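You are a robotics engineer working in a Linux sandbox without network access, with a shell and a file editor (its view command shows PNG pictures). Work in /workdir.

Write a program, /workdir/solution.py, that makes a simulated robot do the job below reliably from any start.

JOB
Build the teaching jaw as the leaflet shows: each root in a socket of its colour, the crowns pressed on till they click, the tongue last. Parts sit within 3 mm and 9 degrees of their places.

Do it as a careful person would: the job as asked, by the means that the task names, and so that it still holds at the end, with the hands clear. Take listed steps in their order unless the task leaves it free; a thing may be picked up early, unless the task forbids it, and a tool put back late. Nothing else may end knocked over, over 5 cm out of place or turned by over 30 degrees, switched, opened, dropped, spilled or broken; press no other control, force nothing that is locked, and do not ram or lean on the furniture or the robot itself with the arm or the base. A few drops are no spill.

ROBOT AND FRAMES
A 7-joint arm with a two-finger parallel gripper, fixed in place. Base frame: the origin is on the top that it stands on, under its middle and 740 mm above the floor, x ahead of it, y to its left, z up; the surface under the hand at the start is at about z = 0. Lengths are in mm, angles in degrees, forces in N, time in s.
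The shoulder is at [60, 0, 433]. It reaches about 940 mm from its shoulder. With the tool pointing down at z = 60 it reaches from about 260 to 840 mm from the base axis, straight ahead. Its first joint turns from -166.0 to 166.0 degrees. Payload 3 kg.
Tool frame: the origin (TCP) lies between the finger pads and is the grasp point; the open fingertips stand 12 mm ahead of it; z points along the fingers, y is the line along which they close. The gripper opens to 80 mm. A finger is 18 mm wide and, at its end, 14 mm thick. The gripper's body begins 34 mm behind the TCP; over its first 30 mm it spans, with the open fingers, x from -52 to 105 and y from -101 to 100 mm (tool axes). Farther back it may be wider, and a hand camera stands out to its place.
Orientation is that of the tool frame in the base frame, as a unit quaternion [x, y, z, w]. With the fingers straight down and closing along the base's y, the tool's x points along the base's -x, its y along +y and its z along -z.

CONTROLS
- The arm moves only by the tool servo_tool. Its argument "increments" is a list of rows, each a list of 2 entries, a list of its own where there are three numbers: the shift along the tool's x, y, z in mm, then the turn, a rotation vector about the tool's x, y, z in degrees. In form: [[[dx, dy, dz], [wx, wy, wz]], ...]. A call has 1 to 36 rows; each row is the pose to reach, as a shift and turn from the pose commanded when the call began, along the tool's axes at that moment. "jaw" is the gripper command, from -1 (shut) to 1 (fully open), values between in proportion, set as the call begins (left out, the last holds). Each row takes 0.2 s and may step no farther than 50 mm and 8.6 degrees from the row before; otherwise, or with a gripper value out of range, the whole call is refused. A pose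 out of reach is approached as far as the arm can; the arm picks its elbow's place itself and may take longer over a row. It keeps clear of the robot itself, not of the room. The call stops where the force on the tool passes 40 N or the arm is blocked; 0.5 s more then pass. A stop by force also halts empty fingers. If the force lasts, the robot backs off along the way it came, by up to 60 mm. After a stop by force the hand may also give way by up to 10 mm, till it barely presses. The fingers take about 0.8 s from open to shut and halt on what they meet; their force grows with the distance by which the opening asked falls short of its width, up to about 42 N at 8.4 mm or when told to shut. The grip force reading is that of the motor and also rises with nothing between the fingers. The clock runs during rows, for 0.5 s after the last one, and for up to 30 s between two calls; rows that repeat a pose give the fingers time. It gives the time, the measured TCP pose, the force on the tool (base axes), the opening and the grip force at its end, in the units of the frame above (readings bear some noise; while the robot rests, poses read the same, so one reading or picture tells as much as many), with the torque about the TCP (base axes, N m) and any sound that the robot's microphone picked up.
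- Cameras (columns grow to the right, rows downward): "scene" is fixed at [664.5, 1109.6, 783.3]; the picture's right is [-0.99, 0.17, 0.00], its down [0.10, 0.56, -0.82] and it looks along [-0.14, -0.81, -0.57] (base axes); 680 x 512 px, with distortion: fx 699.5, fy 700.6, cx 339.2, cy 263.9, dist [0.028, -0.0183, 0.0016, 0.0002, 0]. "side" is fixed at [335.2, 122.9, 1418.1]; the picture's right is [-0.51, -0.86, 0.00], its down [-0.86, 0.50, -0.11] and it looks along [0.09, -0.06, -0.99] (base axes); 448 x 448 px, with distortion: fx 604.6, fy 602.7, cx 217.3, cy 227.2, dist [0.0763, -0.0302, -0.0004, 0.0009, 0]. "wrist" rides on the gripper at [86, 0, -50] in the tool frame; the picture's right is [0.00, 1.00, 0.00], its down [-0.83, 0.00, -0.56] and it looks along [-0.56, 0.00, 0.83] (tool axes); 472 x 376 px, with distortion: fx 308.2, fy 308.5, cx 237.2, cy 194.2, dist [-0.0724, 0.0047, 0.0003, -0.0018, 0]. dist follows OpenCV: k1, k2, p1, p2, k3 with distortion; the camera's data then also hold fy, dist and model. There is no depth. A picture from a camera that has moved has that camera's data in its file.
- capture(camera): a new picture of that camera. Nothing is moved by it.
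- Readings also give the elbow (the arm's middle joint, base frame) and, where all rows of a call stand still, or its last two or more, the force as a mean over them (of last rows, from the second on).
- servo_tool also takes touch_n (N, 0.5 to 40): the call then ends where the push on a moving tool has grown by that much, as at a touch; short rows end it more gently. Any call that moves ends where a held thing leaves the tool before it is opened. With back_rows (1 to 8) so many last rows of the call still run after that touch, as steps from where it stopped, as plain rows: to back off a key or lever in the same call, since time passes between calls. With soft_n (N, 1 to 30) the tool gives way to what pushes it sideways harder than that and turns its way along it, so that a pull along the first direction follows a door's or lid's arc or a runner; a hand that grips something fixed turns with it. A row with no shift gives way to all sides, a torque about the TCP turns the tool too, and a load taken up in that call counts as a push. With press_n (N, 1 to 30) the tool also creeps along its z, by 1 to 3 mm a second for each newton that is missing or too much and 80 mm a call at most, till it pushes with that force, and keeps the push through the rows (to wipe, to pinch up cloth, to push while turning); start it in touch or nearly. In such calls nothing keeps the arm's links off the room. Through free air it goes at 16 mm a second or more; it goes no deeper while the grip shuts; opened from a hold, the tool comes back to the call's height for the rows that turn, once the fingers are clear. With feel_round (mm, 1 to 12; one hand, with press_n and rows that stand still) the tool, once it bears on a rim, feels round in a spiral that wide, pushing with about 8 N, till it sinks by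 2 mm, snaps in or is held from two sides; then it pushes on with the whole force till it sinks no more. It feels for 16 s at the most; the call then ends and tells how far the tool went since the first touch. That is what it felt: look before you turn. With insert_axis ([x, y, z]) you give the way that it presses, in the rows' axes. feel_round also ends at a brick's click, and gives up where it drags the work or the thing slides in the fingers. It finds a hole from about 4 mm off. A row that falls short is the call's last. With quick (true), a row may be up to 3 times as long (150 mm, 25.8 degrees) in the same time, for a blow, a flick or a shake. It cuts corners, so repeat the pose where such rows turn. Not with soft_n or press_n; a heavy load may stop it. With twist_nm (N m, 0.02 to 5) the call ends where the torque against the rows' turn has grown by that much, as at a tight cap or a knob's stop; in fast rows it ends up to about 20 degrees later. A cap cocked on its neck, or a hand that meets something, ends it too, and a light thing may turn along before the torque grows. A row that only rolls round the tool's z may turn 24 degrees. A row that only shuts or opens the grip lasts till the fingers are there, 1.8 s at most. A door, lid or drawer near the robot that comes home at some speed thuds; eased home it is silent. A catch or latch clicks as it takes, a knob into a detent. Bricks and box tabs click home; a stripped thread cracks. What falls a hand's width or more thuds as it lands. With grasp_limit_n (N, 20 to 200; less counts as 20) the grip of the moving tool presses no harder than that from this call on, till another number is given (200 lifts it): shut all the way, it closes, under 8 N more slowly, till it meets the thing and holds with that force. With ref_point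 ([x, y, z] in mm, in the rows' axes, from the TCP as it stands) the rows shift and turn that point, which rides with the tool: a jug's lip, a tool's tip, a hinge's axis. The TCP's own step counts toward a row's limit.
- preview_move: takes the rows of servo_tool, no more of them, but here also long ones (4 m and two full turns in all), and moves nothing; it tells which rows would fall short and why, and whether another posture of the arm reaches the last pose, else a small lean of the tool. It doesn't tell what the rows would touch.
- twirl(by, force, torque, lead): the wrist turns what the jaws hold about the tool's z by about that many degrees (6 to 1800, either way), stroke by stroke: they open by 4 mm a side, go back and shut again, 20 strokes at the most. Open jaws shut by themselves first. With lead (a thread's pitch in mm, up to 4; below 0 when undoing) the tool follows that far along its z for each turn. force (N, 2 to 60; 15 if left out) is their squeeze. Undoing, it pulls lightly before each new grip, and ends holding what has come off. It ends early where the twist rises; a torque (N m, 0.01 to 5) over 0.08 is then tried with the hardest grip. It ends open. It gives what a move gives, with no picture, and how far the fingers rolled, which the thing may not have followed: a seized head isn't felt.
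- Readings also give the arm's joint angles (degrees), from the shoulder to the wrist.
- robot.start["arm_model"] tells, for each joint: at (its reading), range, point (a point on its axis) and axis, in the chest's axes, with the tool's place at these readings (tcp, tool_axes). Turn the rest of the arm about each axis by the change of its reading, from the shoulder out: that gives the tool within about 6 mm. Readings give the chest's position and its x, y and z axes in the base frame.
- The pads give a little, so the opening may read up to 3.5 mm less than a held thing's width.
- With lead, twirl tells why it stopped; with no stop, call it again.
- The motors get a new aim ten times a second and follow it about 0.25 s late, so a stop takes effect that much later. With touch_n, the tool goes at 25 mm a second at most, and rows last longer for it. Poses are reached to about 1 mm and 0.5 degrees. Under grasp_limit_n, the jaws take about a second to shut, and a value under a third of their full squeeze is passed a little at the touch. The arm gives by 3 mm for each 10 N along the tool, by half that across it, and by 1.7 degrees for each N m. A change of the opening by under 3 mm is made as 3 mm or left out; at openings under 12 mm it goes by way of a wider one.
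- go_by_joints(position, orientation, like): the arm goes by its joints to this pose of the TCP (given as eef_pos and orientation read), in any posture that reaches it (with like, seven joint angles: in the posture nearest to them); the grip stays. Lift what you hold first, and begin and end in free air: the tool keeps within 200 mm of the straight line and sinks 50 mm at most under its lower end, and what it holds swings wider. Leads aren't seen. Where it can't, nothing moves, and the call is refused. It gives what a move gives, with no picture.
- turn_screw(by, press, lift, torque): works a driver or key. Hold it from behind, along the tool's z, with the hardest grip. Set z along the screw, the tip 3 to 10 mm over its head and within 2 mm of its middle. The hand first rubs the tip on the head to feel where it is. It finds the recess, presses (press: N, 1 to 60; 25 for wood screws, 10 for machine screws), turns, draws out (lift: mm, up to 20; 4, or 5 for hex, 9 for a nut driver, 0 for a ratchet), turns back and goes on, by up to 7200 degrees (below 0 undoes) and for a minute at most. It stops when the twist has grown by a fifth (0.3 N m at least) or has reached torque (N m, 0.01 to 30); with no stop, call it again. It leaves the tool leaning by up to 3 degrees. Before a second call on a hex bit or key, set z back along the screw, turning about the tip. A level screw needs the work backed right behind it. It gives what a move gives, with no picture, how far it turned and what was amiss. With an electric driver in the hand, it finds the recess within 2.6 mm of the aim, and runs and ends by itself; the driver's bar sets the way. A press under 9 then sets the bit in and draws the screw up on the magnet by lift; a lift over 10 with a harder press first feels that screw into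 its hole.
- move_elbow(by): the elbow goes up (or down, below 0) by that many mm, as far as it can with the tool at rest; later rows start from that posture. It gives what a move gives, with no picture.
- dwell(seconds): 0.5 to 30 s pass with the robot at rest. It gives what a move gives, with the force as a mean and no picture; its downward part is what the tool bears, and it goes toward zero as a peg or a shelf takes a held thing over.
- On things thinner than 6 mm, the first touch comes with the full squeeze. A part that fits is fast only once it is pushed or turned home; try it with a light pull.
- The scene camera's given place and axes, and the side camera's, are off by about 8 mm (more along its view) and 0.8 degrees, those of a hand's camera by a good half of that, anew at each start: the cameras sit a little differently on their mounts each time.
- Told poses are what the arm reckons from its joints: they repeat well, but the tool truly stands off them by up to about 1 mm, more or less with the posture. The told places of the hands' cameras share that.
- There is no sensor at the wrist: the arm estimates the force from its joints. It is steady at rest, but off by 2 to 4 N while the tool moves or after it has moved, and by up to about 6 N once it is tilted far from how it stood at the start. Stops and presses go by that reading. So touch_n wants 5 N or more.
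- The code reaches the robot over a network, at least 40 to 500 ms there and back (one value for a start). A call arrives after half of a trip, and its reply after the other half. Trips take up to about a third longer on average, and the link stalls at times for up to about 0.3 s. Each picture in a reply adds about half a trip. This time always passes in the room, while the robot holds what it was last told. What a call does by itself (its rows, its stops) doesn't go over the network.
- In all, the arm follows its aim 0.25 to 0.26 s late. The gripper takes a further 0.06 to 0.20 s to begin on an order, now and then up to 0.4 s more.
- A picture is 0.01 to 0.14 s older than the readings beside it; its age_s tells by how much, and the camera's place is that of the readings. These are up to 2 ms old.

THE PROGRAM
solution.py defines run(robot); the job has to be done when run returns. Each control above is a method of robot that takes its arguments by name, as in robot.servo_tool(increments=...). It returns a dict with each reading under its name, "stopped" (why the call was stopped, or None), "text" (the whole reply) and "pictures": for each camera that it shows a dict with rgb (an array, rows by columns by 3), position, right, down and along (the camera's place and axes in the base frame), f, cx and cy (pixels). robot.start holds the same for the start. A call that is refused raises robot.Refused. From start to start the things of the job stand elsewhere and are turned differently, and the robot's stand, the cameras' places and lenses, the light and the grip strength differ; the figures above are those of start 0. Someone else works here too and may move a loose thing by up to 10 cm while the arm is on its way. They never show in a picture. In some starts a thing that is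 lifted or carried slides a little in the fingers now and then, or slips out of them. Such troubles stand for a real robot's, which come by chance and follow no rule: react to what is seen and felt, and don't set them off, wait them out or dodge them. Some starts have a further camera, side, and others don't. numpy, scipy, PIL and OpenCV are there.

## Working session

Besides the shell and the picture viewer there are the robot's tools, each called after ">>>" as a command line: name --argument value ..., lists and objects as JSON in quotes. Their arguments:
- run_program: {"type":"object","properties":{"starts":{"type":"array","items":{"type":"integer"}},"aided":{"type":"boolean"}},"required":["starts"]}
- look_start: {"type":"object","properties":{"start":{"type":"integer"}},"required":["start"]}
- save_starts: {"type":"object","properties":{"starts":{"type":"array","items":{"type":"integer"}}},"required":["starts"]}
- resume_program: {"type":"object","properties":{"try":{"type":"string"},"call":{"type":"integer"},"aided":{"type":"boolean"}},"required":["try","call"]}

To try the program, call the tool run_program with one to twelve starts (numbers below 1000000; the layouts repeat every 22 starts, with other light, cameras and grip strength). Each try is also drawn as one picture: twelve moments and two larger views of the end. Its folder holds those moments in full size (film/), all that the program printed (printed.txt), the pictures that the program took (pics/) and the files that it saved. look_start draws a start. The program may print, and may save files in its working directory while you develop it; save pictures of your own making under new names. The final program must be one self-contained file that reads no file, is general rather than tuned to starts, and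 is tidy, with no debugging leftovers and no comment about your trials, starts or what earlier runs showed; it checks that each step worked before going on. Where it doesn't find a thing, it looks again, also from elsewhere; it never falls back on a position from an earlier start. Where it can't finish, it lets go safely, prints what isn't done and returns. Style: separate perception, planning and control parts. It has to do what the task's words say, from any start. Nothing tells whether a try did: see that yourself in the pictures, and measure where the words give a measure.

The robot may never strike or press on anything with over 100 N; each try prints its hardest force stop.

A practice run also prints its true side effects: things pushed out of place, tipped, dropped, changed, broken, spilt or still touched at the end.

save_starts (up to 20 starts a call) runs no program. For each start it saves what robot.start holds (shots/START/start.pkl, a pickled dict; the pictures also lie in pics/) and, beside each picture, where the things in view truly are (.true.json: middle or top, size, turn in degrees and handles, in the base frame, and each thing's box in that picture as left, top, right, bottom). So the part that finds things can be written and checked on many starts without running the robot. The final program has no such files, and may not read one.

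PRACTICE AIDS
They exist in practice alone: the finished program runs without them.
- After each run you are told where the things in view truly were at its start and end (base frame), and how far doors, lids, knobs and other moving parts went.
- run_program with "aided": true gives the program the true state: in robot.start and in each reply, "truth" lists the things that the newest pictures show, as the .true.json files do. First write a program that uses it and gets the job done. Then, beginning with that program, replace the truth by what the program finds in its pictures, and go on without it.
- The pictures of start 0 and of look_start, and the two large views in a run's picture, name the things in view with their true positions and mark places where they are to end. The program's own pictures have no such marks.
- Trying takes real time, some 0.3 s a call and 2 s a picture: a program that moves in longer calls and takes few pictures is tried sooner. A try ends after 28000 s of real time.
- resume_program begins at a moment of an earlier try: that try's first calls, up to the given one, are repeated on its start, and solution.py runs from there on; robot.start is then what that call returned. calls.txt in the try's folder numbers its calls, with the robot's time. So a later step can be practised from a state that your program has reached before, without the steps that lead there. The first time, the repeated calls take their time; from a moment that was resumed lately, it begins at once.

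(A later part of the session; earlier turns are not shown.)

```bash
cd /workdir && cat src/30_kin.py src/31_plan.py
```

```text
# ======================================================================================
# Planning: kinematics
# ======================================================================================

class Kinematics:
    """Forward and inverse kinematics from the robot's own description, for batches of postures."""

    def __init__(self, start):
        model = start["arm_model"]
        chest = np.eye(4)
        chest[:3, :3] = np.transpose(start["chest axes"])
        chest[:3, 3] = start["chest position"]
        self.home = np.array(model["at"], float)
        self.low, self.high = np.transpose(model["range"])
        self.points = place(chest, model["point"])
        self.axes = unit(np.array(model["axis"]) @ chest[:3, :3].T)
        self.tool = np.eye(4)
        self.tool[:3, :3] = Rotation.from_matrix(chest[:3, :3] @ np.transpose(model["tool_axes"])).as_matrix()
        self.tool[:3, 3] = place(chest, model["tcp"])
        self.shoulder = self.points[1]
        self.length = np.linalg.norm(np.diff(self.points[[1, 3, 5]], axis=0), axis=1).sum()
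        self.wrist = place(inverse(self.tool), self.points[5])
        self.cross = np.array([np.cross(np.eye(3), axis) for axis in self.axes])

    def forward(self, q):
        """Tool poses, joint points and joint axes for postures q (n x 7)."""
        angle = np.radians(np.atleast_2d(q) - self.home)
        R, t = np.tile(np.eye(3), (len(angle), 1, 1)), np.zeros((len(angle), 3))
        points, axes = [], []
        for a, point, axis, K in zip(angle.T[:, :, None, None], self.points, self.axes, self.cross):
            points.append(R @ point + t)
            axes.append(R @ axis)
            R = R @ (np.eye(3) + np.sin(a) * K + (1 - np.cos(a)) * (K @ K))
            t = points[-1] - R @ point
        T = np.tile(np.eye(4), (len(angle), 1, 1))
        T[:, :3, :3], T[:, :3, 3] = R @ self.tool[:3, :3], R @ self.tool[:3, 3] + t
        return T, np.stack(points, 1), np.stack(axes, 1)

    def spare(self, tools):
        """By how much the arm is longer than it must be for these tool poses; the wrist circles the tool's axis."""
        x, y, z = np.einsum("ni,nij->jn", self.shoulder - tools[:, :3, 3], tools[:, :3, :3])
        return self.length - np.hypot(np.hypot(x, y) - np.hypot(*self.wrist[:2]), z - self.wrist[2])

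    def solve(self, targets, seeds, rounds=45):
        """Postures near the seeds that reach the targets, and which of them do."""
        low, high = self.low + 2, self.high - 2
        q = np.clip(seeds, low, high)
        for k in range(rounds + 1):
            T, points, axes = self.forward(q)
            turn = Rotation.from_matrix(targets[:, :3, :3] @ T[:, :3, :3].transpose(0, 2, 1)).as_rotvec()
            error = np.c_[targets[:, :3, 3] - T[:, :3, 3], 200 * turn]
            size = np.linalg.norm(error, axis=1)
            if k == rounds or size.max() < 0.05:
                break
            J = np.concatenate([np.cross(axes, T[:, None, :3, 3] - points), 200 * axes], 2)
            freedom = np.clip(np.minimum(q - low, high - q) / 12, 0.02, 1)[:, :, None]
            damping = (20 + 6 * size)[:, None, None] * np.eye(6)
            step = (freedom * J) @ np.linalg.solve(J.transpose(0, 2, 1) @ (freedom * J) + damping, error[..., None])
            step = np.degrees(step[..., 0])
            q = np.clip(q + step / np.maximum(1, np.abs(step).max(1, keepdims=True) / 15), low, high)
        return q, size < 0.6

    def postures(self, targets):
        """Several postures for each target (n x m x 7), elbow up or swung aside, and which are valid."""
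        targets = np.asarray(targets)
        offset = targets[:, :3, 3] - self.shoulder
        azimuth = np.degrees(np.arctan2(offset[:, 1], offset[:, 0]))
        heading = np.degrees(np.arctan2(targets[:, 0, 1], targets[:, 1, 1]))
        stretch = np.clip((np.hypot(offset[:, 0], offset[:, 1]) - 300) / 500, 0, 1)
        middle = (self.low[6] + self.high[6]) / 2
        seeds = []
        for swing, twist in ((0, 0), (35, 0), (-35, 0), (0, 70), (0, -70)):
            roll = middle + wrap(azimuth + heading + twist - middle)
            seeds.append(np.c_[azimuth - swing * 0.7, 15 + 45 * stretch, swing + 0 * roll, 155 - 85 * stretch,
                               twist + 0 * roll, 15 + 35 * stretch, roll])
        seeds = np.stack(seeds, 1)
        q, valid = self.solve(np.repeat(targets, seeds.shape[1], 0), seeds.reshape(-1, 7))
        return q.reshape(seeds.shape), valid.reshape(seeds.shape[:2])

    def strain(self, q):
        """How awkward postures are: near a joint's end, or with the elbow or forearm twisted."""
        room = np.minimum(q - self.low, self.high - q)
        return (np.clip(1 - room / 15, 0, 1) ** 2).sum(-1) + (np.abs(q[..., 2]) + 0.7 * np.abs(q[..., 4])) / 100



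# ======================================================================================
# Planning: room, routes and viewpoints
# ======================================================================================

TRANSIT_ROOM = 18
SIDESTEPS = np.array([place(flat(0, 0, 0, heading), step) for heading in range(0, 360, 60)
                      for step in ((60, 0, 25), (130, 0, 110))])


def downward(position, heading, lean=0.0):
    """Tool pose with the fingers down; the camera looks along the heading, and a lean tips the fingers that way."""
    return flat(*position, heading) @ pose(turn=(0, 180 - lean, 0))


def aimed(target, heading, pitch, distance):
    """Tool pose whose camera looks at the target from that distance, by pitch off the vertical."""
    return downward(target, heading, pitch - CAMERA_PITCH) @ pose(
        -CAMERA_MOUNT[:3, 3] - distance * CAMERA_MOUNT[:3, 2])


def carried(tools, balls):
    """The balls of the hand in the base frame, for each tool pose."""
    centres = balls[..., :3] @ tools[..., :3, :3].swapaxes(-1, -2) + tools[..., None, :3, 3]
    return np.concatenate([centres, np.broadcast_to(balls[..., 3:], centres[..., :1].shape)], -1)


def room(balls, things, far=30):
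    """Each ball's clearance from the table and the things; beyond far it isn't told."""
    centres, radii = balls[..., :3], balls[..., 3]
    gaps = np.minimum(centres[..., 2] - 1, radii + far)
    for thing in things:
        local = place(inverse(thing.pose), centres)
        near = (np.abs(local - thing.shape.middle) - thing.shape.half).max(-1) < gaps
        if near.any():
            along = local[near] @ FACETS.T
            gaps[near] = np.min([gaps[near]] + [(along - bounds).max(1) for bounds in thing.shape.bounds], 0)
    return gaps - radii


class Planner:
    def __init__(self, kinematics):
        self.kinematics = kinematics
        self.failed = []

    def failures_at(self, tool):
        """How often something has gone wrong with the tool at about this pose."""
        return sum(np.less(difference(tool, other), (12, 12)).all() for other in self.failed)

    def links(self, q):
        """The forearm and wrist as balls, for each posture."""
        _, points, axes = self.kinematics.forward(q)
        elbow, wrist = points[:, 3], points[:, 5]
        centres = [elbow + share * (wrist - elbow) for share in (0, 0.3, 0.55, 0.8)]
        centres += [wrist + side * axes[:, 5] for side in (-60, 0, 60)]
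        return np.dstack([np.stack(centres, 1), np.tile([80, 70, 70, 75, 62, 62, 62], (len(elbow), 1))])

    def reach(self, tools, things, near):
        """For each tool pose, its best posture and that posture's cost, infinite where there is none."""
        q, valid = self.kinematics.postures(tools)
        valid[valid] = room(self.links(q[valid]), things).min(1, initial=99) > 8
        cost = np.where(valid, self.kinematics.strain(q) + np.abs(q - near).max(2) / 250, np.inf)
        return q[np.arange(len(q)), cost.argmin(1)], cost.min(1)

    def waypoints(self, start, goal):
        """Postures above and beside the start and the goal, above the way between them, and tall ones."""
        seeds = np.repeat(start + np.array([[0], [0.5], [1]]) * (goal - start), 3, 0)
        tools = self.kinematics.forward(seeds)[0]
        outward = tools[:, :2, 3] - self.kinematics.shoulder[:2]
        rise = np.tile([50, 120, 220], 3)
        radius = np.linalg.norm(outward, axis=1)
        tools[:, :2, 3] += unit(outward) * np.clip(radius.clip(380, 700) - radius, -rise / 2, rise / 2)[:, None]
        tools[:, 2, 3] += rise
        ends = np.repeat([start, goal], len(SIDESTEPS), 0)
        beside = self.kinematics.forward(ends)[0]
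        beside[:, :3, 3] += np.tile(SIDESTEPS, (2, 1))
        q, valid = self.kinematics.solve(np.vstack([tools, beside]), np.vstack([seeds, ends]))
        facing = np.degrees(np.arctan2(outward[:, 1], outward[:, 0]))
        tall = [(facing[k], -8, 0, 138, 0, 50, seeds[k, 6]) for k in (0, 3, 6)]
        return np.vstack([q[valid], tall])

    def viewpoints(self, tools, spots, count, views, things, occluders, camera, start, hand):
        """Yields (tool, posture) for the candidates that add the most new sight of the spots, best first."""
        def sight(cameras):
            rays = (spots - cameras[:, None, :3, 3])
            local = rays @ cameras[:, :3, :3]
            pixels = (local @ camera.K.T)[..., :2] / local[..., 2:].clip(1)
            framed = ((pixels > 25) & (pixels < (camera.size[0] - 25, FINGER_ROW))).all(2) & (local[..., 2] > 1)
            for k in np.flatnonzero(framed.any(1)):
                framed[k, framed[k]] = ~hidden(cameras[k, :3, 3], spots[framed[k]], occluders)
            return unit(rays), framed * np.minimum(1, sharp / np.linalg.norm(rays, axis=2)) ** 1.5

        tools = tools[room(carried(tools, hand), things).min(1) > TRANSIT_ROOM]
        if not len(tools):
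            return
        q, cost = self.reach(tools, things, start)
        tools, q = tools[np.isfinite(cost)], q[np.isfinite(cost)]
        if not len(tools):
            return
        sharp = 1.2 * (tools @ CAMERA_MOUNT)[:, 2, 3].min()
        directions, worth = sight(np.array([*(tools @ CAMERA_MOUNT), *(view.pose for view in views)]))
        chosen = list(range(len(tools), len(worth)))
        for _ in range(count):
            alike = np.exp((np.einsum("csk,psk->cps", directions[:len(tools)], directions[chosen]) - 1) / 0.25)
            gain = (worth[:len(tools)] / (0.5 + ((0.15 + alike) * worth[chosen]).sum(1)) ** 2).sum(1)
            gain /= 1 + 0.5 * self.kinematics.strain(q) + np.abs(q - start).max(1) / 400
            gain[[k for k in chosen if k < len(tools)]] = 0
            if gain.max() <= 0:
                return
            chosen.append(gain.argmax())
            start = q[chosen[-1]]
            yield tools[chosen[-1]], start


class Roadmap:
    """Postures between which the arm may swing: the start, the goal, waypoints and where it has lately been."""
    START, GOAL = 0, 1

    def __init__(self, planner, start, goal, trail, hand, things):
        self.planner, self.hand, self.things = planner, hand, things
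        vias = np.vstack([planner.waypoints(start, goal), *trail])
        self.stops = np.vstack([start, goal, vias[self.survey(vias)[0] > 8]])
        self.costs = np.abs(self.stops[:, None] - self.stops).sum(2) + 60
        self.strays = {}

    def survey(self, q):
        """The arm's clearance and the tool's position at each posture."""
        tools = self.planner.kinematics.forward(q)[0]
        balls = np.hstack([carried(tools, self.hand), self.planner.links(q)])
        return room(balls, self.things).min(1), tools[:, :3, 3]

    def stray(self, a, b):
        """How far a leg strays from the straight line; infinite if it isn't free."""
        if (a, b) not in self.strays:
            change = self.stops[b] - self.stops[a]
            share = np.linspace(0, 1, int(np.abs(change).max() / 2) + 6)[:, None]
            gaps, path = self.survey(self.stops[a] + share * change)
            gone, left = (np.linalg.norm(path - end, axis=1) for end in path[[0, -1]])
            needed = np.minimum(gaps[0] - 1 + 0.15 * gone, gaps[-1] - 1 + 0.15 * left).clip(max=TRANSIT_ROOM)
            free = (gaps >= needed).all() and min(path[0, 2], path[-1, 2]) - path[:, 2].min() < 40
            stray = np.linalg.norm(path - path[0] - share * (path[-1] - path[0]), axis=1).max()
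            self.strays[a, b] = self.strays[b, a] = stray if free else np.inf
        return self.strays[a, b]

    def straight(self, a, b):
        """Whether a leg is so short that a straight move does as well."""
        return self.stray(a, b) < 8 and np.abs(self.stops[b] - self.stops[a]).max() < 35

    def close(self, a, b):
        self.costs[a, b] = self.costs[b, a] = np.inf

    def after(self, here):
        """The next stop on the shortest free way to the goal, or None."""
        while (toward := dijkstra(self.costs, indices=self.GOAL, return_predecessors=True)[1])[here] >= 0:
            stop = here
            while stop != self.GOAL and self.stray(stop, toward[stop]) < 180:
                stop = toward[stop]
            if stop == self.GOAL:
                return toward[here]
            self.close(stop, toward[stop])
        return None
```

```bash
cd /workdir && cat src/32_grasp.py; cat t_phantom.py; cat sv.py | head -150
```

```text
# ======================================================================================
# Planning: grasps, and transfers of a part to its seat or to a spot for a better grasp
# ======================================================================================

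CARRY_HEIGHT = 88
GRIP_PLAY, TIGHT_PLAY = 9, 5.5
LEANS = np.array([10, *range(20, 71, 5), 80, *range(90, 181, 15)])
# Ways out of a site, once the hand has risen clear of the part: straight up, or slanting to get from under something.
EXITS = [UP] + [place(flat(0, 0, 0, heading), unit(np.array([1, 0, 0.7]))) for heading in range(0, 360, 45)]


@dataclass(eq=False)
class Grasp:
    """The tool's pose in the part's frame, the width between the pads, and by how much more they open."""
    pose: np.ndarray
    width: float
    play: float

    @property
    def lean(self):
        return 180 - tilt_of(self.pose)


@dataclass(eq=False)
class Site:
    """Where a grasp takes or leaves a part, and how the arm gets there: from the hover by way of the entry."""
    grasp: Grasp
    rest: np.ndarray
    cost: float = 0.0
    seat: int = None
    entry: np.ndarray = None
    hover: np.ndarray = None
    posture: np.ndarray = None

    @property
    def tool(self):
        return self.rest @ self.grasp.pose

    def way_out(self, tool):
        """The entry and the hover for a tool pose that has been corrected a little."""
        return [shifted(tool, (stop - self.tool)[:3, 3]) for stop in (self.entry, self.hover)]


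def cheapest(sites):
    return sorted((site for site in sites if site.cost < np.inf), key=lambda site: site.cost)


@functools.lru_cache(100)
def grasps_along(kind, heading, roll):
    """Poses, widths and costs of the grasps that close along one direction and meet the kind well inside the pads."""
    frame = flat(0, 0, kind.grip, heading) @ pose(turn=(roll, 0, 0))
    cells = block(np.arange(-24, 25), [0], np.arange(-28, 23))
    front, back = np.full(len(cells), -np.inf), np.full(len(cells), np.inf)
    for piece in kind.pieces:
        sides = ConvexHull(place(inverse(frame), piece)).equations
        facing = sides[:, 1] + 1e-9
        crossing = -(cells @ sides[:, :3].T + sides[:, 3]) / facing
        low, high = crossing[:, facing < 0].max(1), crossing[:, facing > 0].min(1)
        front, back = np.where(low < high, [np.maximum(front, high), np.minimum(back, low)], [front, back])
    cells, front, back = (values[front > back] for values in (cells, front, back))
    askew = abs(wrap(heading, 90))
    found = []
    for lean in (0, *LEANS, *-LEANS):
        shifts = np.unique(block(-np.sign(lean) * np.array([0, 4, 7, 9, 11]), [0], [-12, -8, -4, 0, 3, 6, 9]), axis=0)
        turned = downward((0, 0, 0), 0, lean)
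        inset = ((9, 1, 12) - np.abs((cells - shifts[:, None]) @ turned[:3, :3]))[..., ::2].min(-1)
        (near, far), inner = ((np.where(inset > edge, back, 99).min(1), np.where(inset > edge, front, -99).max(1))
                              for edge in (-1.5, 2.5))
        width = far - near
        slope = width - (inner[1] - inner[0])
        costs = (abs(lean) / 30 + askew / 15 + min(askew / 5, 1) + abs(roll) / 4 + np.abs(shifts).sum(1) / 10
                 + 2 * slope)
        poses = np.tile(turned, (len(shifts), 1, 1))
        poses[:, :3, 3] = shifts + np.outer(near + far, (0, 0.5, 0))
        good = ((inset > 2.5).sum(1) > 20) & (slope < 1.8) & (width < 80 - GRIP_PLAY)
        found.append((frame @ poses[good], width[good], costs[good]))
    return [np.concatenate(column) for column in zip(*found)]


def closings(part):
    """Groups of closing directions (heading, roll) in the part's frame, each with its play, the soundest first."""
    headings = range(0, 360, 15)
    groups = [[(heading, 0) for heading in headings if abs(wrap(heading, 90)) in askew]
              for askew in ([0], [15], [30, 45])]
    if tilt_of(part.pose) > 5:
        level_heading = round(np.degrees(np.arctan2(part.pose[2, 1], part.pose[2, 0])))
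        groups[0] += [(level_heading, 0), (level_heading + 180, 0)]
    rolled = [list(itertools.product(headings, (-roll, roll))) for roll in (10, 20, 30)]
    fine = [list(itertools.product(range(0, 360, 5), (-roll, roll))) for roll in (6, 16)]
    tight = [sum(groups, []), *rolled, *fine]
    return [(group, GRIP_PLAY) for group in groups] + [(group, TIGHT_PLAY) for group in tight]


def lowered(kind, T):
    """The pose moved up or down till the part's lowest corner is on the table."""
    return shifted(T, -place(T, kind.corners)[:, 2].min() * UP)


def shaved(thing, by):
    """The thing with its faces set back, so that the hand may pass it with less than the usual margin."""
    shape = copy.copy(thing.shape)
    shape.bounds = shape.bounds - by
    return Thing(shape, thing.pose)


class Transfers:
    """Plans how to move one part: a source and a target site with the same grasp."""

    def __init__(self, planner, scene, part, start, without=None, leeway=0):
        self.planner, self.scene, self.part, self.kind, self.start = planner, scene, part, part.shape, start
        self.things = [shaved(thing, leeway) if thing.shape in BYSTANDERS else thing
                       for thing in scene.things if thing not in (part, without)]
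        self.closings = closings(part)
        self.taken = {}

    def hardship(self, paths, openings, things):
        """The cost of little room and a stretched arm along each path of tool poses; infinite where it can't be."""
        spare = self.planner.kinematics.spare(paths[:, 0])
        costs = np.where((spare > 4) & (paths[:, 0, 2, 2] < -0.3), np.exp(-np.abs(spare) / 12), np.inf)
        possible = np.flatnonzero(costs < np.inf)
        for batch in np.array_split(possible, len(possible) // 200 + 1) if len(possible) else ():
            hands = np.array([hand_balls(round(opening)) for opening in openings[batch]])
            gaps = room(carried(paths[batch], hands[:, None]), things, 12).min(1)
            margin = np.minimum(gaps[:, :FINGER_BALLS].min(1) - 0.3, gaps[:, FINGER_BALLS:].min(1) / 2.5 - 1)
            costs[batch] += np.where(margin > 0, 0.5 / (0.4 + np.abs(margin)), np.inf)
        return costs

    def roomy(self, sites, path, things):
        if sites:
            openings = np.array([site.grasp.width + site.grasp.play for site in sites])
            for site, cost in zip(sites, self.hardship(np.array([path(site) for site in sites]), openings, things)):
                site.cost += cost
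        return cheapest(sites)

    def leaving(self, site, direction):
        """A copy of the site with its way out in that direction."""
        balls = carried(site.tool, hand_balls(round(site.grasp.width)))
        lowest = min((balls[:, 2] - balls[:, 3]).min(), place(site.rest, self.kind.corners)[:, 2].min())
        entry = shifted(site.tool, 30 * UP)
        hover = shifted(entry, direction * max(0, CARRY_HEIGHT - 30 - lowest) / direction[2])
        return replace(site, entry=entry, hover=hover, cost=site.cost + 2 * (direction is not UP))

    def reachable(self, sites):
        kinematics = self.planner.kinematics
        low, costs = self.planner.reach(np.array([site.tool for site in sites]), self.things, self.start)
        high, valid = kinematics.solve(np.array([site.hover for site in sites]), low)
        valid &= room(self.planner.links(high), self.things).min(1) > 8
        for site, cost, posture in zip(sites, np.where(valid, costs + kinematics.strain(high), np.inf), high):
            site.cost, site.posture = site.cost + cost + 4 * self.planner.failures_at(site.tool), posture
        return cheapest(sites)

    def accessible(self, sites, things, limit, exits):
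        """The cheapest of the sites from which the hand gets out, and which the arm reaches all the way."""
        def path(site):
            return [shifted(start, share * (end - start)[:3, 3]) for share in (0.2, 0.45, 0.7, 1)
                    for start, end in ((site.tool, site.entry), (site.entry, site.hover))]

        chosen = []
        for first in range(0, min(len(sites), 3000), 50):
            options = [self.roomy([self.leaving(site, direction) for site in sites[first:first + 50]], path, things)
                       for direction in exits]
            batch = list({(site.grasp, id(site.rest)): site for site in cheapest(sum(options, []))[::-1]}.values())
            chosen += self.reachable(batch) if batch else []
            if len(chosen) >= limit:
                break
        return cheapest(chosen)[:limit]

    def sources(self, group, exits):
        things = self.things + [self.part]
        if group not in self.taken:
            sites, (directions, play) = [], self.closings[group]
            for direction in directions:
                poses, widths, costs = grasps_along(self.kind, *direction)
                costs = costs + self.hardship((self.part.pose @ poses)[:, None], widths + play, things)
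                sites += [Site(Grasp(poses[k], widths[k], play), self.part.pose, costs[k] + 2 * (play < GRIP_PLAY))
                          for k in np.flatnonzero(costs < np.inf)]
            self.taken[group] = cheapest(sites)
        if (group, len(exits)) not in self.taken:
            self.taken[group, len(exits)] = self.accessible(self.taken[group], things, 150, exits)
        return self.taken[group, len(exits)]

    def target(self, sites):
        """The best of these target sites, or None."""
        found = self.accessible(self.roomy(sites, lambda site: [site.tool], self.things), self.things, 10, EXITS[:1])
        return found[0] if found else None

    def best(self, targets_of, groups, count):
        """The cheapest pair of a source and a target, from the first group of closings that has one, or None."""
        for group, exits in itertools.product(range(groups), (EXITS[:1], EXITS[1:])):
            sources = {source.grasp: source for source in self.sources(group, exits)[:count]}
            if target := self.target([replace(target, cost=target.cost + source.cost)
                                      for source in sources.values() for target in targets_of(source.grasp)]):
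                return sources[target.grasp], target
        return None

    def seats(self, grasp):
        """A root may be let go a little above its socket's floor; what is pressed on needs a straight grasp."""
        if not self.kind.rooted and grasp.lean > 14:
            return []
        return [Site(grasp, self.scene.seat(self.kind, seat) @ flat(0, 0, rise, yaw), rise / 4, seat)
                for seat in self.scene.open_seats(self.kind) for yaw in ((0,) if self.kind.keyed else (0, 180))
                for rise in ((0, 6, 12, 15) if self.kind.rooted else (0,))]

    def free_spots(self):
        """Spots on the table, well within reach and clear of all things, the nearest first."""
        spots = level(0, 25).reshape(-1, 3)
        radius = np.linalg.norm(spots - self.planner.kinematics.shoulder * (1, 1, 0), axis=1)
        spots = spots[(radius > 340) & (radius < 660) & (self.scene.table.margin(spots) > 80)]
        clear = np.min([depth(spots + 8 * UP, thing) for thing in self.things], 0) - self.kind.radius
        away = np.linalg.norm(spots - self.part.middle, axis=1)
        rating = np.where((clear > 15) & (away > 50), clear.clip(max=80) - away / 8, -np.inf)
        chosen = []
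        while len(chosen) < 4 and rating.max() > -np.inf:
            chosen.append(spots[rating.argmax()])
            rating[np.linalg.norm(spots - chosen[-1], axis=1) < 70] = -np.inf
        return chosen

    def on_table(self, grasp, attitude, cost):
        attitude = lowered(self.kind, attitude)
        if (attitude @ grasp.pose)[2, 2] > -0.3:
            return []
        return [Site(grasp, flat(*spot, yaw) @ attitude, cost + rank / 4)
                for rank, spot in enumerate(self.free_spots) for yaw in range(0, 360, 60)]

    def standing(self, grasp):
        """Sites that stand the part up; a broad one may be let go at a tilt, and rights itself."""
        tilts = (0,) if self.kind.rooted or grasp.lean < 50 else (0, 15, -15, 30, -30)
        return [site for tilt in tilts
                for site in self.on_table(grasp, pose(turn=tilt * grasp.pose[:3, 1]), abs(tilt) / 8)]

    def lying(self, grasp):
        """Sites that lay the part on its side, in the open."""
        axis = unit(grasp.pose[:3, 1] * (1, 1, 0))
        return [site for tilt in (90, -90)
                for site in self.on_table(grasp, pose(turn=tilt * axis) @ pose(-self.kind.middle), 0)]

    def direct(self):
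        return self.best(self.seats, 5 if self.kind.rooted else 1, 150)

    def aside(self):
        return self.best(self.standing, len(self.closings), 60)

    def plan(self):
        """Straight to the seat, unless that is much more awkward than standing the part up in the open first."""
        direct = self.direct()
        if direct and direct[1].cost < 7:
            return direct
        staged = self.aside()
        if staged and direct:
            there = stood(Thing(self.kind, staged[1].rest), [])
            onward = Transfers(self.planner, self.scene, there, self.start, self.part).direct()
            risk = 2 * self.kind.radius / self.kind.half[0] - 3
            return staged if onward and staged[1].cost + onward[1].cost + risk < direct[1].cost else direct
        if staged or direct or tilt_of(self.part.pose) < 10:
            return staged or direct
        return self.best(self.lying, len(self.closings), 20)

    def onward(self, grasp, to_seat):
        """The best target for a part that is already in the fingers, or None."""
        for targets_of in (self.seats, self.standing, self.lying)[not to_seat:]:
            if target := self.target(targets_of(grasp)):
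                return target
        return None

    def cramp(self, way):
        """How awkward the part would lie after sliding this way; infinite if it can't go there."""
        corners = place(self.part.pose, self.kind.corners[::3]) + np.linspace(0.2, 1, 5)[:, None, None] * way
        gaps = np.min([depth(corners, thing).min(1) for thing in self.things], 0)
        spot = self.part.middle + way
        if gaps.min() < 1.5 or self.scene.table.margin(spot) < self.kind.radius + 20:
            return np.inf
        overhead = room(np.array([[*spot[:2], 110, 0]]), self.things, 110)[0]
        radius = np.linalg.norm((spot - self.planner.kinematics.shoulder)[:2])
        return ((110 - overhead) / 15 + max(25 - gaps[-1], 0) / 8 + abs(radius - np.clip(radius, 300, 680)) / 30
                + np.linalg.norm(way) / 60)

    def dragging(self):
        """Sites between which the shut fingertips, bearing on the part, draw it into the open; or None."""
        corners = place(self.part.pose, self.kind.corners)
        if corners[:, 2].min() > 3:
            return None
        top = corners[corners[:, 2] > corners[:, 2].max() - 2].mean(0)
        sites = []
        for heading, lean, spin in itertools.product(range(0, 360, 15), range(0, 61, 10), range(0, 360, 15)):
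            tool = downward(top, heading, lean) @ flat(0, 0, 0, spin)
            tool = tool @ pose((*np.tanh(8 * tool[2, :2]) * (9, 14), -FINGERTIP))
            sites.append(Site(Grasp(inverse(self.part.pose) @ tool, 0, 0), self.part.pose,
                              lean / 20 + 6 * np.abs(tool[2, :2]).min()))
        sources = self.accessible(self.roomy(sites, lambda site: [site.tool], self.things), self.things, 40, EXITS)
        sources = {source.grasp: source for source in sources}
        ways = [place(flat(0, 0, 0, heading), (length, 0, 0)) for heading in range(0, 360, 20) for length in (35, 70)]
        targets = [Site(grasp, shifted(self.part.pose, way), source.cost + cramp)
                   for way, cramp in zip(ways, map(self.cramp, ways)) for grasp, source in sources.items()]
        target = self.target(self.roomy(cheapest(targets), lambda site: [
            between(sources[site.grasp].tool, site.tool, share) for share in (0.15, 0.4, 0.7)], self.things))
        return target and (sources[target.grasp], target)
"""collect features of new fits (true / phantom) from logged runs -> v/ph_RUN.pkl"""
from sv import *
def solid_depth(points,thing):
    d=depth(points,thing); loc=place(inverse(thing.pose),points)
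    if thing.shape in HOLES:
        H=np.array(HOLES[thing.shape]); miss=np.abs(loc[:,None,:2]-H[:,:2]).max(2).min(1)
        d=np.maximum(d,np.minimum(13-miss,loc[:,2]-H[0,2]))
    return d
def feats(f,views,known,maps):
    th=f.thing; pts=place(th.pose,np.vstack(list(stuffing(th.shape).values())))
    pen=min([solid_depth(place(th.pose,th.shape.corners),o).min() for o in known if o.shape in HOLES])
    inside=np.mean(np.min([solid_depth(pts,o) for o in known if o.shape in HOLES],0)<-2)
    votes=tot=0; per=[]
    for v,m in zip(views,maps):
        ok=v.sees(pts)&~hidden(v.eye,pts,around(th.middle,known))
        if ok.sum()<0.15*len(pts): continue
        px=v.project(pts[ok]); odd,h=sample(m,px).T
        per.append(odd.mean())
    return dict(pen=pen,inside=inside,odd=np.mean(per) if per else 0,nv=len(per))
for name in sys.argv[1:]:
    R=Run(name); out=[]; seen=set(); truths=[]
    for i in range(1,len(R.log)):
        truths=truths[-60:]+[t for t in R.truth(i-1)]
        S=R.scene(i); new=[f for f in allfits(S) if (k:=(f.thing.shape.name,*f.thing.middle.round(2))) not in seen and not seen.add(k) and f.support<1]
        new=[f for f in new if f.thing.shape.name in ('implant','white crown','steel crown') or f.score<0.2]
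        if not new: continue
        j=i-1
        while j>0 and len(R.log[j-1]['sightings'])==len(R.log[i-1]['sightings']) and all(np.allclose(a[0][1],b[0][1]) for a,b in zip(R.log[j-1]['sightings'],R.log[i-1]['sightings'])) and i-j<26: j-=1
        idx=[k for k in range(j,i) if R.log[k]['name']=='wrist' and R.log[k]['held'] is None]
        if len(idx)<20: idx=idx[-4:]
        V={k:R.view(k) for k in idx}; M={}; known=S.standing
        for f in new:
            vs=nearest_views(list(V.values()),f.thing.middle,known)
            for v in vs:
                if id(v) not in M: M[id(v)]=cues(v,known)
            d=feats(f,vs,known,[M[id(v)] for v in vs])
            tr=[t for k in idx for t in R.truth(k) if t['name']=='model '+f.thing.shape.name]
            miss=min([np.linalg.norm(np.array(t['centre'])-f.thing.middle) for t in tr],default=999)
            near=min(depth(f.thing.middle,o) for o in known if o.shape in HOLES)
            out.append(dict(run=name,i=i,idx=idx,kind=f.thing.shape.name,pose=f.thing.pose,middle=f.thing.middle,tilt=tilt_of(f.thing.pose),support=f.support,paint=f.paint,count=f.count,score=f.score,miss=miss,near=near,js=0,**d))
    pickle.dump(out,open(f'v/ph_{name}.pkl','wb'))
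"""offline helpers for survey logs"""
import pickle, glob, sys, time
from prog import *
import prog, tl
np.set_printoptions(suppress=True, precision=2, linewidth=160)
def load(path):
    L = pickle.load(open(path, 'rb'))
    for e in L['log']:
        e['pic']['rgb'] = cv2.imdecode(e['pic']['rgb'], cv2.IMREAD_COLOR)
    return L
def survey_log(s): return load(f'/workdir/runs/{"010" if s <= 10 else "011"}_start{s}/log.pkl')
def tool_of(e):
    T = pose(e['eef_pos']); T[:3, :3] = Rotation.from_quat(e['orientation']).as_matrix(); return T
def views_of(L):
    cam = Camera(L['start']['pictures']['wrist'])
    V = []
    for e in L['log']:
        if e['name'] != 'wrist': continue
        v = View(cam, e['pic'], tool_of(e), e['gap'])
        v.rgb = cv2.remap(e['pic']['rgb'], *cam.maps, cv2.INTER_CUBIC, borderMode=cv2.BORDER_REPLICATE)
        V.append(v)
    return V
def truths(L):
    T = {}
    for src in [L['start'].get('truth')] + [e['truth'] for e in L['log']]:
        if not src: continue
        for t in (src['things'] if isinstance(src, dict) else src):
            T.setdefault((t['name'], tuple(np.round(np.array(t['centre']) / 5))), t)
    return list(T.values())
def mosaic(imgs, cols):
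    h = max(i.shape[0] for i in imgs); w = max(i.shape[1] for i in imgs)
    rows = -(-len(imgs) // cols); M = np.zeros((rows * h, cols * w, 3), np.uint8)
    for k, i in enumerate(imgs):
        M[k // cols * h:k // cols * h + i.shape[0], k % cols * w:k % cols * w + i.shape[1]] = i
    return M
def save(name, rgb): cv2.imwrite('/workdir/v/' + name + '.png', np.ascontiguousarray(rgb[..., ::-1]))
def overlay(v, things, zoom=3, centre=None, size=None, others=(), step=1.5, gain=1.0, col=(0,255,255)):
    img = (v.rgb.astype(np.float32) * gain).clip(0, 255).astype(np.uint8)
    if centre is None: x0 = y0 = 0; w, h = img.shape[1::-1]
    else:
        c = v.project(np.asarray(centre, float)); w = h = size
        x0, y0 = int(c[0] - w / 2), int(c[1] - h / 2)
    M = np.array([[zoom, 0, -x0 * zoom + (zoom - 1) / 2], [0, zoom, -y0 * zoom + (zoom - 1) / 2]], float)
    out = cv2.warpAffine(img, M, (int(w * zoom), int(h * zoom)), flags=cv2.INTER_CUBIC)
    for t in things:
        if not v.faces(t): continue
        p, n, k = outline(v, t, others, step)
        for q in v.project(p) @ M[:, :2].T + M[:, 2]:
            x, y = int(round(q[0])), int(round(q[1]))
            if 0 <= x < out.shape[1] and 0 <= y < out.shape[0]: out[y, x] = col
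    return out
def old_views(run, he, names=None):
    S = [s for s in pickle.load(open(f'/workdir/runs/{run}/shots.pkl', 'rb')) if names is None or s['name'] in names]
    cam = Camera(S[0]['pic']); cam.correction = pose(he[:3], he[3:]); V = []
    for s in S:
        v = View(cam, s['pic'], None, s['gap']); v.name = s['name']
        v.rgb = cv2.remap(s['pic']['rgb'], *cam.maps, cv2.INTER_CUBIC, borderMode=cv2.BORDER_REPLICATE); V.append(v)
    return V
HE0, HE16 = [4.04,4.56,-5.1,.34,-.16,.58], [2.71,-2.39,-1.7,.06,.21,.37]
J0, J16 = flat(425.77,57.65,0,-134.56), flat(290.38,289.52,0,-89.86)
SH={s.name:s for s in (STAND,JAW,LEAFLET,TRAY,GLOVE_BOX,JAR,*KINDS)}
def scene_of(s):
    L=survey_log(s); V=views_of(L); V[0].camera.balance(V); fx,c=pickle.load(open('/workdir/fix.pkl','rb'))[s]; V[0].camera.correction=c
    for v in V: v.settle()
    return L,V,[Thing(SH[n],T) for n,T in fx]

def scene12(s):
    L=load(f'/workdir/runs/012_start{s}/log.pkl'); V=views_of(L); V[0].camera.balance(V[:-6]); fx,c=pickle.load(open(f'/workdir/v/fix12_{s}.pkl','rb')); V[0].camera.correction=c
    for v in V: v.settle()
    return L,V,[Thing(SH[n],T) for n,T in fx]
def scene(s): return scene12(s) if s in (0,5,6,7,9,12,14,20,21) else scene_of(s)
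class Run:
    """a recorded job run: R.view(i), R.scene(i)"""
    def __init__(s,name):
        s.L=pickle.load(open(f'/workdir/runs/{name}/log.pkl','rb')); s.log=s.L['log']; s.cam=Camera(s.L['start']['pictures']['wrist'])
        for e in s.log[:40]:
            if e['name']=='wrist': View(s.cam,dict(e['pic'],rgb=np.zeros((376,472,3),np.uint8)),tool_of(e),e['gap'])
        s.cam.correction=s.log[-1]['correction']; s.cam.cast=s.log[-1]['cast']; s.table=None
    def view(s,i):
        e=s.log[i]; p=dict(e['pic'],rgb=cv2.imdecode(e['pic']['rgb'],cv2.IMREAD_COLOR))
        cam=s.cam if e['name']=='wrist' else Camera(p)
        v=View(cam,p,*((tool_of(e),e['gap']) if e['name']=='wrist' else ())); v.rgb=cv2.remap(p['rgb'],*cam.maps,cv2.INTER_CUBIC,borderMode=cv2.BORDER_REPLICATE); return v
    def scene(s,i,table=False):
        e=s.log[i]; S=Scene(); th=lambda d:d and Thing(SH[d[0]],d[1])
        S.jaw=th(e['jaw']); S.fixtures=[th(d) for d in e['fixtures']]; S.sightings=grouped([Fit(th(d),a,b,c) for d,a,b,c in e['sightings']]); S.filled={(SH[n],k) for n,k in e['filled']}
        if table:
            s.table=s.table or Table([s.view(k) for k in range(1,21)]); S.table=s.table
        return S
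    def held(s,i):
        d=s.log[i]['held']; return d and Thing(SH[d[0]],tool_of(s.log[i])@d[1])
    def truth(s,i):
        tr=s.log[i]['truth']; return (tr['things'] if isinstance(tr,dict) else tr) or []

def grouped(fits):
    spots={}
    for found in sorted(fits, key=lambda found: -found.score):
        first = next((thing for thing in spots if overlap(thing, found.thing)), found.thing)
        spots.setdefault(first, {}).setdefault(found.thing.shape, found)
    return list(spots.values())
def allfits(S): return [f for r in S.sightings for f in r.values()]
def tell(f): return f'{f.thing.shape.name} {f.thing.middle.round()} tilt{tilt_of(f.thing.pose):.0f} yaw{yaw_of(f.thing.pose):.0f} s{f.support:.2f} p{f.paint:.2f} n{f.count} ={f.score:.2f}'
```

```bash
cd /workdir && cat t_phantom2.py; cat t_seat2.py; cat t_upd.py; cat t_parts.py; cat dbg_tail.py
```

```text
from sv import *
for name in sys.argv[1:]:
    R=Run(name); A=pickle.load(open(f'v/ph_{name}.pkl','rb'))
    for i in sorted({d['i'] for d in A}):
        B=[d for d in A if d['i']==i]; S=R.scene(i); known=S.standing
        E=Evidence.__new__(Evidence); E.views=[R.view(k) for k in B[0]['idx']]; E.maps=[cues(v,known) for v in E.views]
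        for d in B:
            pts=place(d['pose'],np.vstack(list(stuffing(SH[d['kind']]).values())))
            out=np.min([depth(pts,o) for o in known],0)>0
            a=E.agreement(pts); d['agree']=a[out].sum()/(out.sum()+1); d['agree_all']=a.mean()
    pickle.dump(A,open(f'v/ph_{name}.pkl','wb'))
import pickle,glob,numpy as np
np.set_printoptions(precision=2,suppress=True)
A=[d for f in sorted(glob.glob('v/seat_*.pkl')) for d in pickle.load(open(f,'rb'))]
q=lambda v:np.percentile(v,[0,10,50,90,100])
for k in dict.fromkeys(d['kind'] for d in A):
    for there in (True,False):
        B=[d for d in A if d['kind']==k and d['there']==there]
        if B: print(f'{k:15}',int(there),len(B),'s/js',q([d['s']/d['js'] for d in B]),'paint',q([d['paint'] for d in B]),'proud',q([d['proud'] for d in B])[[0,2,4]],'n',min(d['n'] for d in B))
print()
for k in dict.fromkeys(d['kind'] for d in A):
    f=lambda t:[d['s']/d['js']*d['paint'] for d in A if d['kind']==k and d['there']==t]
    print(f'{k:15} product present min {min(f(True)):.2f} absent max {max(f(False)):.2f}')
for d in sorted([d for d in A if d['kind']=='implant'],key=lambda d:(d['there'],d['s']/d['js'])): print(d['run'][-2:],d['p'],d['there'],f"{d['s']/d['js']:.2f} s0 {d['s0']/d['js']:.2f} paint {d['paint']:.2f} proud {d['proud']:.1f} rim",np.array(d['rim']))
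from sv import *
# t_upd.py RUN "[idx]" "(x,y,z)" reach
R=Run(sys.argv[1]); idx=eval(sys.argv[2]); c=np.array(eval(sys.argv[3]),float); reach=float(sys.argv[4])
V=[R.view(i) for i in idx]; S=R.scene(idx[0],True)
print('before',*[tell(f) for f in allfits(S) if np.linalg.norm(f.thing.middle-c)<reach+60],sep='\n  ')
t=time.time(); S.update(V,c,reach)
print(f'after {time.time()-t:.1f}s',*[tell(f)+(' *' if f in S.believed else '') for f in allfits(S) if np.linalg.norm(f.thing.middle-c)<reach+60],sep='\n  ')
from sv import *
import collections
K={'model '+k.name:k for k in KINDS}
for s in map(int,sys.argv[1:]):
    L,V,fx=scene(s); t0=time.time(); table=Table(V); J=fx[1].pose
    c=place(J,block([-520,520],[-350,350],[0]))
    P=find_parts(V,fx,table,c.min(0)[:2],c.max(0)[:2],KINDS); dt=time.time()-t0
    S=Scene(); S.sightings=P; ALL=allfits(S); P=S.believed
    T=[t for t in truths(L) if t['name'] in K]; used=set(); bad=[]; errs=[]
    for p in P:
        d=[np.linalg.norm(p.thing.middle-t['centre']) for t in T]; k=int(np.argmin(d)); t=T[k]; kind=p.thing.shape
        info=f'{kind.name}@{p.thing.middle.round()} tilt{tilt_of(p.thing.pose):.0f} sup{p.support:.2f} p{p.paint:.2f} n{p.count}'
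        if d[k]<15:
            used.add(k); e=wrap(yaw_of(p.thing.pose)-t['yaw'],360 if kind.keyed else 180)
            if K[t['name']] is not kind or d[k]>3.5 or abs(tilt_of(p.thing.pose)-t['tilt'])>8 or abs(e)>12: bad.append(f'  BAD {info} true {t["name"]} d{d[k]:.1f} yawerr{e:.0f} tilt{t["tilt"]}')
            errs.append((d[k],abs(e),p.score))
        elif kind not in (WISDOM,TONGUE,WHITE_CROWN,STEEL_CROWN,GOLD_CROWN) or tilt_of(p.thing.pose)>5 or p.score<.2 or sum(q.thing.shape is kind for q in P)>len(kind.seats): bad.append('  EXTRA '+info)
    bad+=[f'  MISS {t["name"]} {t["centre"]} tilt{t["tilt"]}' for k,t in enumerate(T) if k not in used]
    cnt=collections.Counter(p.thing.shape for p in P)
    print(s,f'{dt:.0f}s',len(ALL),'dropped',sorted([float(round(p.score,2)) for p in ALL if p not in P])[::-1][:4],'med',np.median(errs,0),'minscore',round(min(e[2] for e in errs),2),{k.name:cnt[k] for k in KINDS if cnt[k]!=len(k.seats)}); [print(b) for b in bad]; sys.stdout.flush()
    pickle.dump([(p.thing.shape.name,p.thing.pose,p.support,p.paint) for p in P],open(f'v/parts{s}.pkl','wb'))


# ---- development only
import pickle, time, traceback, builtins
_run, _LOG, _OUT, _STATE = run, [], open('out.txt', 'w', buffering=1), {}
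np.set_printoptions(suppress=True, precision=2, linewidth=200)
def print(*a, **k):
    builtins.print(f'[{_STATE.get("calls", 0)} p{len(_LOG)} t{_STATE.get("clock", 0):.0f}]', *a, file=_OUT)
class _Spy:
    def __init__(s, r): s._r = r; s.start = r.start; s.Refused = r.Refused; s.last = r.start; s.f = open('calls2.txt', 'w', buffering=1)
    def __getattr__(s, n):
        f = getattr(s._r, n)
        def g(**k):
            _STATE['calls'] = _STATE.get('calls', 0) + 1
            try: o = f(**k)
            except s.Refused as e:
                s.f.write(f'{_STATE["calls"]} {n} REFUSED {np.round(k.get("position", 0))} {np.round(k.get("like", 0))} {str(e)[:60]}\n'); raise
            if n == 'capture':
                p = dict(o['pictures'][k['camera']]); p['rgb'] = cv2.imencode('.png', p['rgb'])[1]
                job = _STATE.get('job'); sc = job.scene
                dump = lambda t: t and (t.shape.name, t.pose)
                _LOG.append(dict(call=n, name=k['camera'], pic=p, truth=o.get('truth'), eef_pos=s.last['eef_pos'], orientation=s.last['orientation'], gap=s.last['finger_gap'], joints=s.last['joint angles'], clock=s.last['clock'],
                                 number=_STATE['calls'], jaw=dump(sc.jaw), fixtures=[dump(t) for t in sc.fixtures], sightings=[(dump(x.thing), x.support, x.paint, x.count) for r in sc.sightings for x in r.values()],
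                                 filled=[(a.name, b) for a, b in sc.filled], held=dump(job.held), correction=job.arm.cameras['wrist'].correction, cast=job.arm.cameras['wrist'].cast))
            elif n != 'preview_move':
                s.last = o; _STATE['clock'] = o['clock']
                if o['clock'] > 3300 and not _STATE.get('aborted'): _STATE['aborted'] = 1; raise KeyError('DEV ABORT')
                kk = {a: b for a, b in k.items() if a not in ('increments', 'like', 'orientation', 'position')}
                s.f.write(f'{_STATE["calls"]} {n} {np.round(k["increments"][-1], 1).tolist() if "increments" in k else np.round(k.get("position", 0), 1)} {kk} -> t{o["clock"]} {o["eef_pos"]} F{o["ft_force"]} gap{o["finger_gap"]} gf{o["grasp_force"]} {(o["stopped"] or "-")[:75]} {o.get("heard")} q{o["joint angles"]}\n')
            else: s.f.write(f'{_STATE["calls"]} preview {o.get("would fall short")}\n')
            return o
        return g
_init = Job.__init__
def _job_init(self, robot): _STATE['job'] = self; _init(self, robot)
Job.__init__ = _job_init
def run(robot):
    try: _run(_Spy(robot))
    except Exception: print(traceback.format_exc()); builtins.print(traceback.format_exc()[-300:])
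    finally:
        pickle.dump(dict(log=_LOG, start={k: v for k, v in robot.start.items()}), open('log.pkl', 'wb')); builtins.print('cpu', round(time.process_time()), 'filled', len(_STATE['job'].scene.filled), [(w, open('out.txt').read().count(w)) for w in ('SETBACK', 'JAM', 'NOT HOME', 'THUMB', 'survey')])
def tell_site(a, b=None):
    b = b or a; g = a.grasp; y = g.pose[:3, 1]
    return (f'lean{g.lean:.0f} askew{abs(wrap(np.degrees(np.arctan2(y[1], y[0])), 90)):.0f} roll{np.degrees(np.arcsin(y[2])):.0f} w{g.width:.1f}+{g.play} tcp{g.pose[:3, 3].round()} tools {180 - tilt_of(a.tool):.0f}->{180 - tilt_of(b.tool):.0f} cost{b.cost:.1f} '
            + ('SLANT ' if np.abs(a.hover - a.entry)[:2, 3].max() > 1 else '') + (f'seat{b.seat} z{b.rest[2, 3]:.0f}' if b.seat is not None else f'TABLE {b.rest[:2, 3].round()} tilt{tilt_of(b.rest):.0f}'))
```

```bash
cd /workdir && grep -n -m1 -B12 -A50 JAM runs/018_start32/out.txt | cut -c1-200 | head -90; cat t_crop.py
```

```text
9-[74 p32 t163]    short 1.6 [ 0.4 -0.2] [2.9, -1.5, 2.3] False 
10-[74 p32 t163]    short 1.6 [ 0.4 -0.2] [2.9, -1.5, 2.3] False 
11-[78 p33 t167]    seating incisor 3 0.71 0.70 n77 proud 1.4 [-0.5  0.3 -0.1]
12-[86 p36 t180]    unmoved jaw 0.23 n115 [1.6 0.2]
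13-[86 p36 t180]    unmoved tray 0.56 n51 [0.6 0.2]
14-[86 p36 t180] incisor [ 468.3 -143.7   24.9] yaw 50 tilt 0 lean0 askew0 roll0 w16.9+9 tcp[-0.  0. 38.] tools 0->0 cost1.3 seat0 z18
15-[88 p37 t189]    hover 0.69 0.83 89 [0.7 0.6] [0.  0.1] 0.64 0.84
16-[92 p37 t197]    grip 17.0 16.9
17-[96 p38 t204]    hold 0.04 [-0.2  0.  -0.8] [-0.   0.1  0.2]
18-[96 p38 t204]    jaw 0.56/0.40 n252 shift 1.0
19-[100 p38 t210]    short 30.7 [0.3 0.3] [1.0, -0.4, -0.2] False 
20-[100 p38 t210]    short 30.7 [0.3 0.3] [1.0, -0.4, -0.2] False 
21:[100 p38 t210] JAM incisor
22-[101 p38 t211]    replanned lean0 askew0 roll-0 w16.4+9 tcp[-0.  0. 38.] tools 0->0 cost2.2 seat1 z24
23-[103 p39 t212]    hold 0.05 [-0.2  0.8 -0.7] [0.8 0.1 0.5]
24-[103 p39 t212]    loose 0.10 [-5.   0.5 -9.9] [0.3 6.5 0.5]
25-[103 p39 t212]    jaw 0.56/0.40 n272 shift 1.1
26-[107 p39 t219]    short 12.6 [ 1.2 -0.9] [4.0, 0.5, -0.3] False 
27-[107 p39 t219] JAM incisor
28-[109 p39 t222]    replanned lean0 askew0 roll-0 w16.4+9 tcp[ 0.  0. 38.] tools 0->0 cost1.2 seat0 z18
29-[111 p40 t228]    hold 0.06 [-0.1  0.1 -0.1] [ 0.   0.1 -0.1]
30-[111 p40 t228]    loose 0.10 [-4.2  0.5 -6. ] [ 0.9  5.9 -0.1]
31-[111 p40 t228]    jaw 0.42/0.40 n425 shift 0.8
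32-[115 p40 t233]    short 38.3 [0.4 0.3] [0.8, 0.3, -0.6] False 
33-[115 p40 t233]    short 38.3 [0.4 0.3] [0.8, 0.3, -0.6] False 
34-[115 p40 t233] JAM incisor
35-[116 p40 t235]    replanned lean0 askew0 roll-0 w16.4+9 tcp[ 0. -0. 38.] tools 0->0 cost2.2 seat1 z24
36-[118 p41 t236]    hold 0.05 [-0.1  0.2 -0.1] [0.4 0.  0.1]
37-[118 p41 t236]    loose 0.10 [-4.1  0.3 -5.7] [ 0.7  5.8 -0. ]
38-[118 p41 t236]    jaw 0.38/0.40 n443 shift 0.5
39-[122 p41 t242]    short 32.4 [0.  0.5] [1.4, 2.9, 1.2] False 
40-[122 p41 t242] JAM incisor
41-[123 p41 t244]    replanned lean0 askew0 roll-0 w16.4+9 tcp[ 0.  0. 38.] tools 0->0 cost0.3 TABLE [300. 275.] tilt0
42-[125 p42 t246]    hold 0.05 [-0.1  0.2 -0.3] [0.5 0.  0.1]
43-[125 p42 t246]    loose 0.10 [-4.2  0.3 -6. ] [0.8 5.8 0. ]
44-[129 p42 t253]    short 17.9 [ 0.1 -0.3] [-0.1, 0.1, 0.8] False 
45-[129 p42 t253] JAM incisor
46-[131 p42 t256]    replanned lean0 askew0 roll-0 w16.4+9 tcp[ 0.  0. 38.] tools 0->0 cost0.5 TABLE [300. 275.] tilt0
47-[133 p43 t258]    hold 0.05 [-0.1  0.1 -0.2] [0.3 0.1 0.1]
48-[133 p43 t258]    loose 0.10 [-4.4  0.1 -5.9] [ 0.5  6.3 -0. ]
49-[137 p43 t266]    short 17.8 [-0.1  0.5] [0.8, 1.0, 0.5] False 
50-[137 p43 t266] JAM incisor
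51-[139 p43 t269]    replanned lean0 askew0 roll-0 w16.4+9 tcp[ 0.  0. 38.] tools 0->0 cost0.5 TABLE [300. 275.] tilt0
52-[141 p44 t271]    hold 0.05 [-0.2  0.  -0.6] [0.2 0.1 0.1]
53-[141 p44 t271]    loose 0.08 [-4.3  0.  -7.4] [0.5 5.7 0.2]
54-[145 p44 t280] SETBACK the incisor slipped out of the fingers
55-[156 p48 t294]    unmoved jaw 0.30 n274 [2.2 0.1]
56-[156 p48 t294]    about [300. 275.   0.] 4 [3]
57-[163 p51 t313] incisor [330.9 304.    6.3] yaw -81 tilt 84 lean60 askew7 roll0 w17.3+9 tcp[ 9. -1. 34.] tools 24->60 cost7.5 TABLE [275. 275.] tilt0
58-[166 p52 t351]    hover 0.67 0.73 109 [0.8 0.6] [0.3 1. ] 0.64 0.81
59-[170 p52 t359]    grip 15.7 17.3
60-[175 p53 t369]    hold 0.27 [-0.1  0.1 -0.1] [-0.2  0.1  0.1]
61-[178 p53 t376]    short 0.4 [0.3 0.1] [-0.9, -0.4, 7.8] False 
62-[189 p56 t394] incisor [275.5 275.2  24.9] yaw 60 tilt 0 lean0 askew0 roll0 w17.1+9 tcp[ 0.  0. 38.] tools 0->0 cost1.5 seat2 z18
63-[191 p57 t402]    hover 0.69 0.86 89 [0.5 0.4] [0.1 0.2] 0.63 0.82
64-[196 p57 t412]    grip 15.7 17.1
65-[200 p58 t419]    hold 0.34 [-0.2 -0.2 -0.8] [-0.6  0.4  0.3]
66-[200 p58 t419]    jaw 0.49/0.40 n339 shift 0.9
67-[202 p58 t424]    short 0.4 [ 0.3 -0.1] [0.0, 0.7, 0.8] False 
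68-[202 p58 t424]    short 0.4 [ 0.3 -0.1] [0.0, 0.7, 0.8] False 
69-[206 p59 t429]    seating incisor 2 0.70 0.45 n54 proud 0.8 [ 0.5 -0.2  0. ]
70-[213 p62 t440] incisor [ 425.8 -254.4   24.8] yaw -61 tilt 0 lean0 askew0 roll0 w17.1+9 tcp[ 0.  0. 38.] tools 0->0 cost1.6 seat1 z18
71-[215 p63 t447]    hover 0.68 0.78 89 [0.4 0.4] [0.1 0.2] 0.62 0.81
from sv import *
# t_crop.py RUN "[idx]" "(x,y,z)" size zoom [o]
R=Run(sys.argv[1]); c=np.array(eval(sys.argv[3]),float); size=int(sys.argv[4]); zoom=float(sys.argv[5]); ov=len(sys.argv)>6; ims=[]
for i in eval(f'list({sys.argv[2]})'):
    v=R.view(i); S=R.scene(min(i+int(sys.argv[7]) if len(sys.argv)>7 else i,len(R.log)-1)); th=[t for t in S.things if t.shape is not STAND]+list(filter(None,[R.held(i)]))
    im=overlay(v,th if ov else [],zoom,c,size,others=[],step=3); cv2.putText(im,str(i),(5,20),0,.7,(255,255,0),2); ims.append(im)
save('a',mosaic(ims,3))
```

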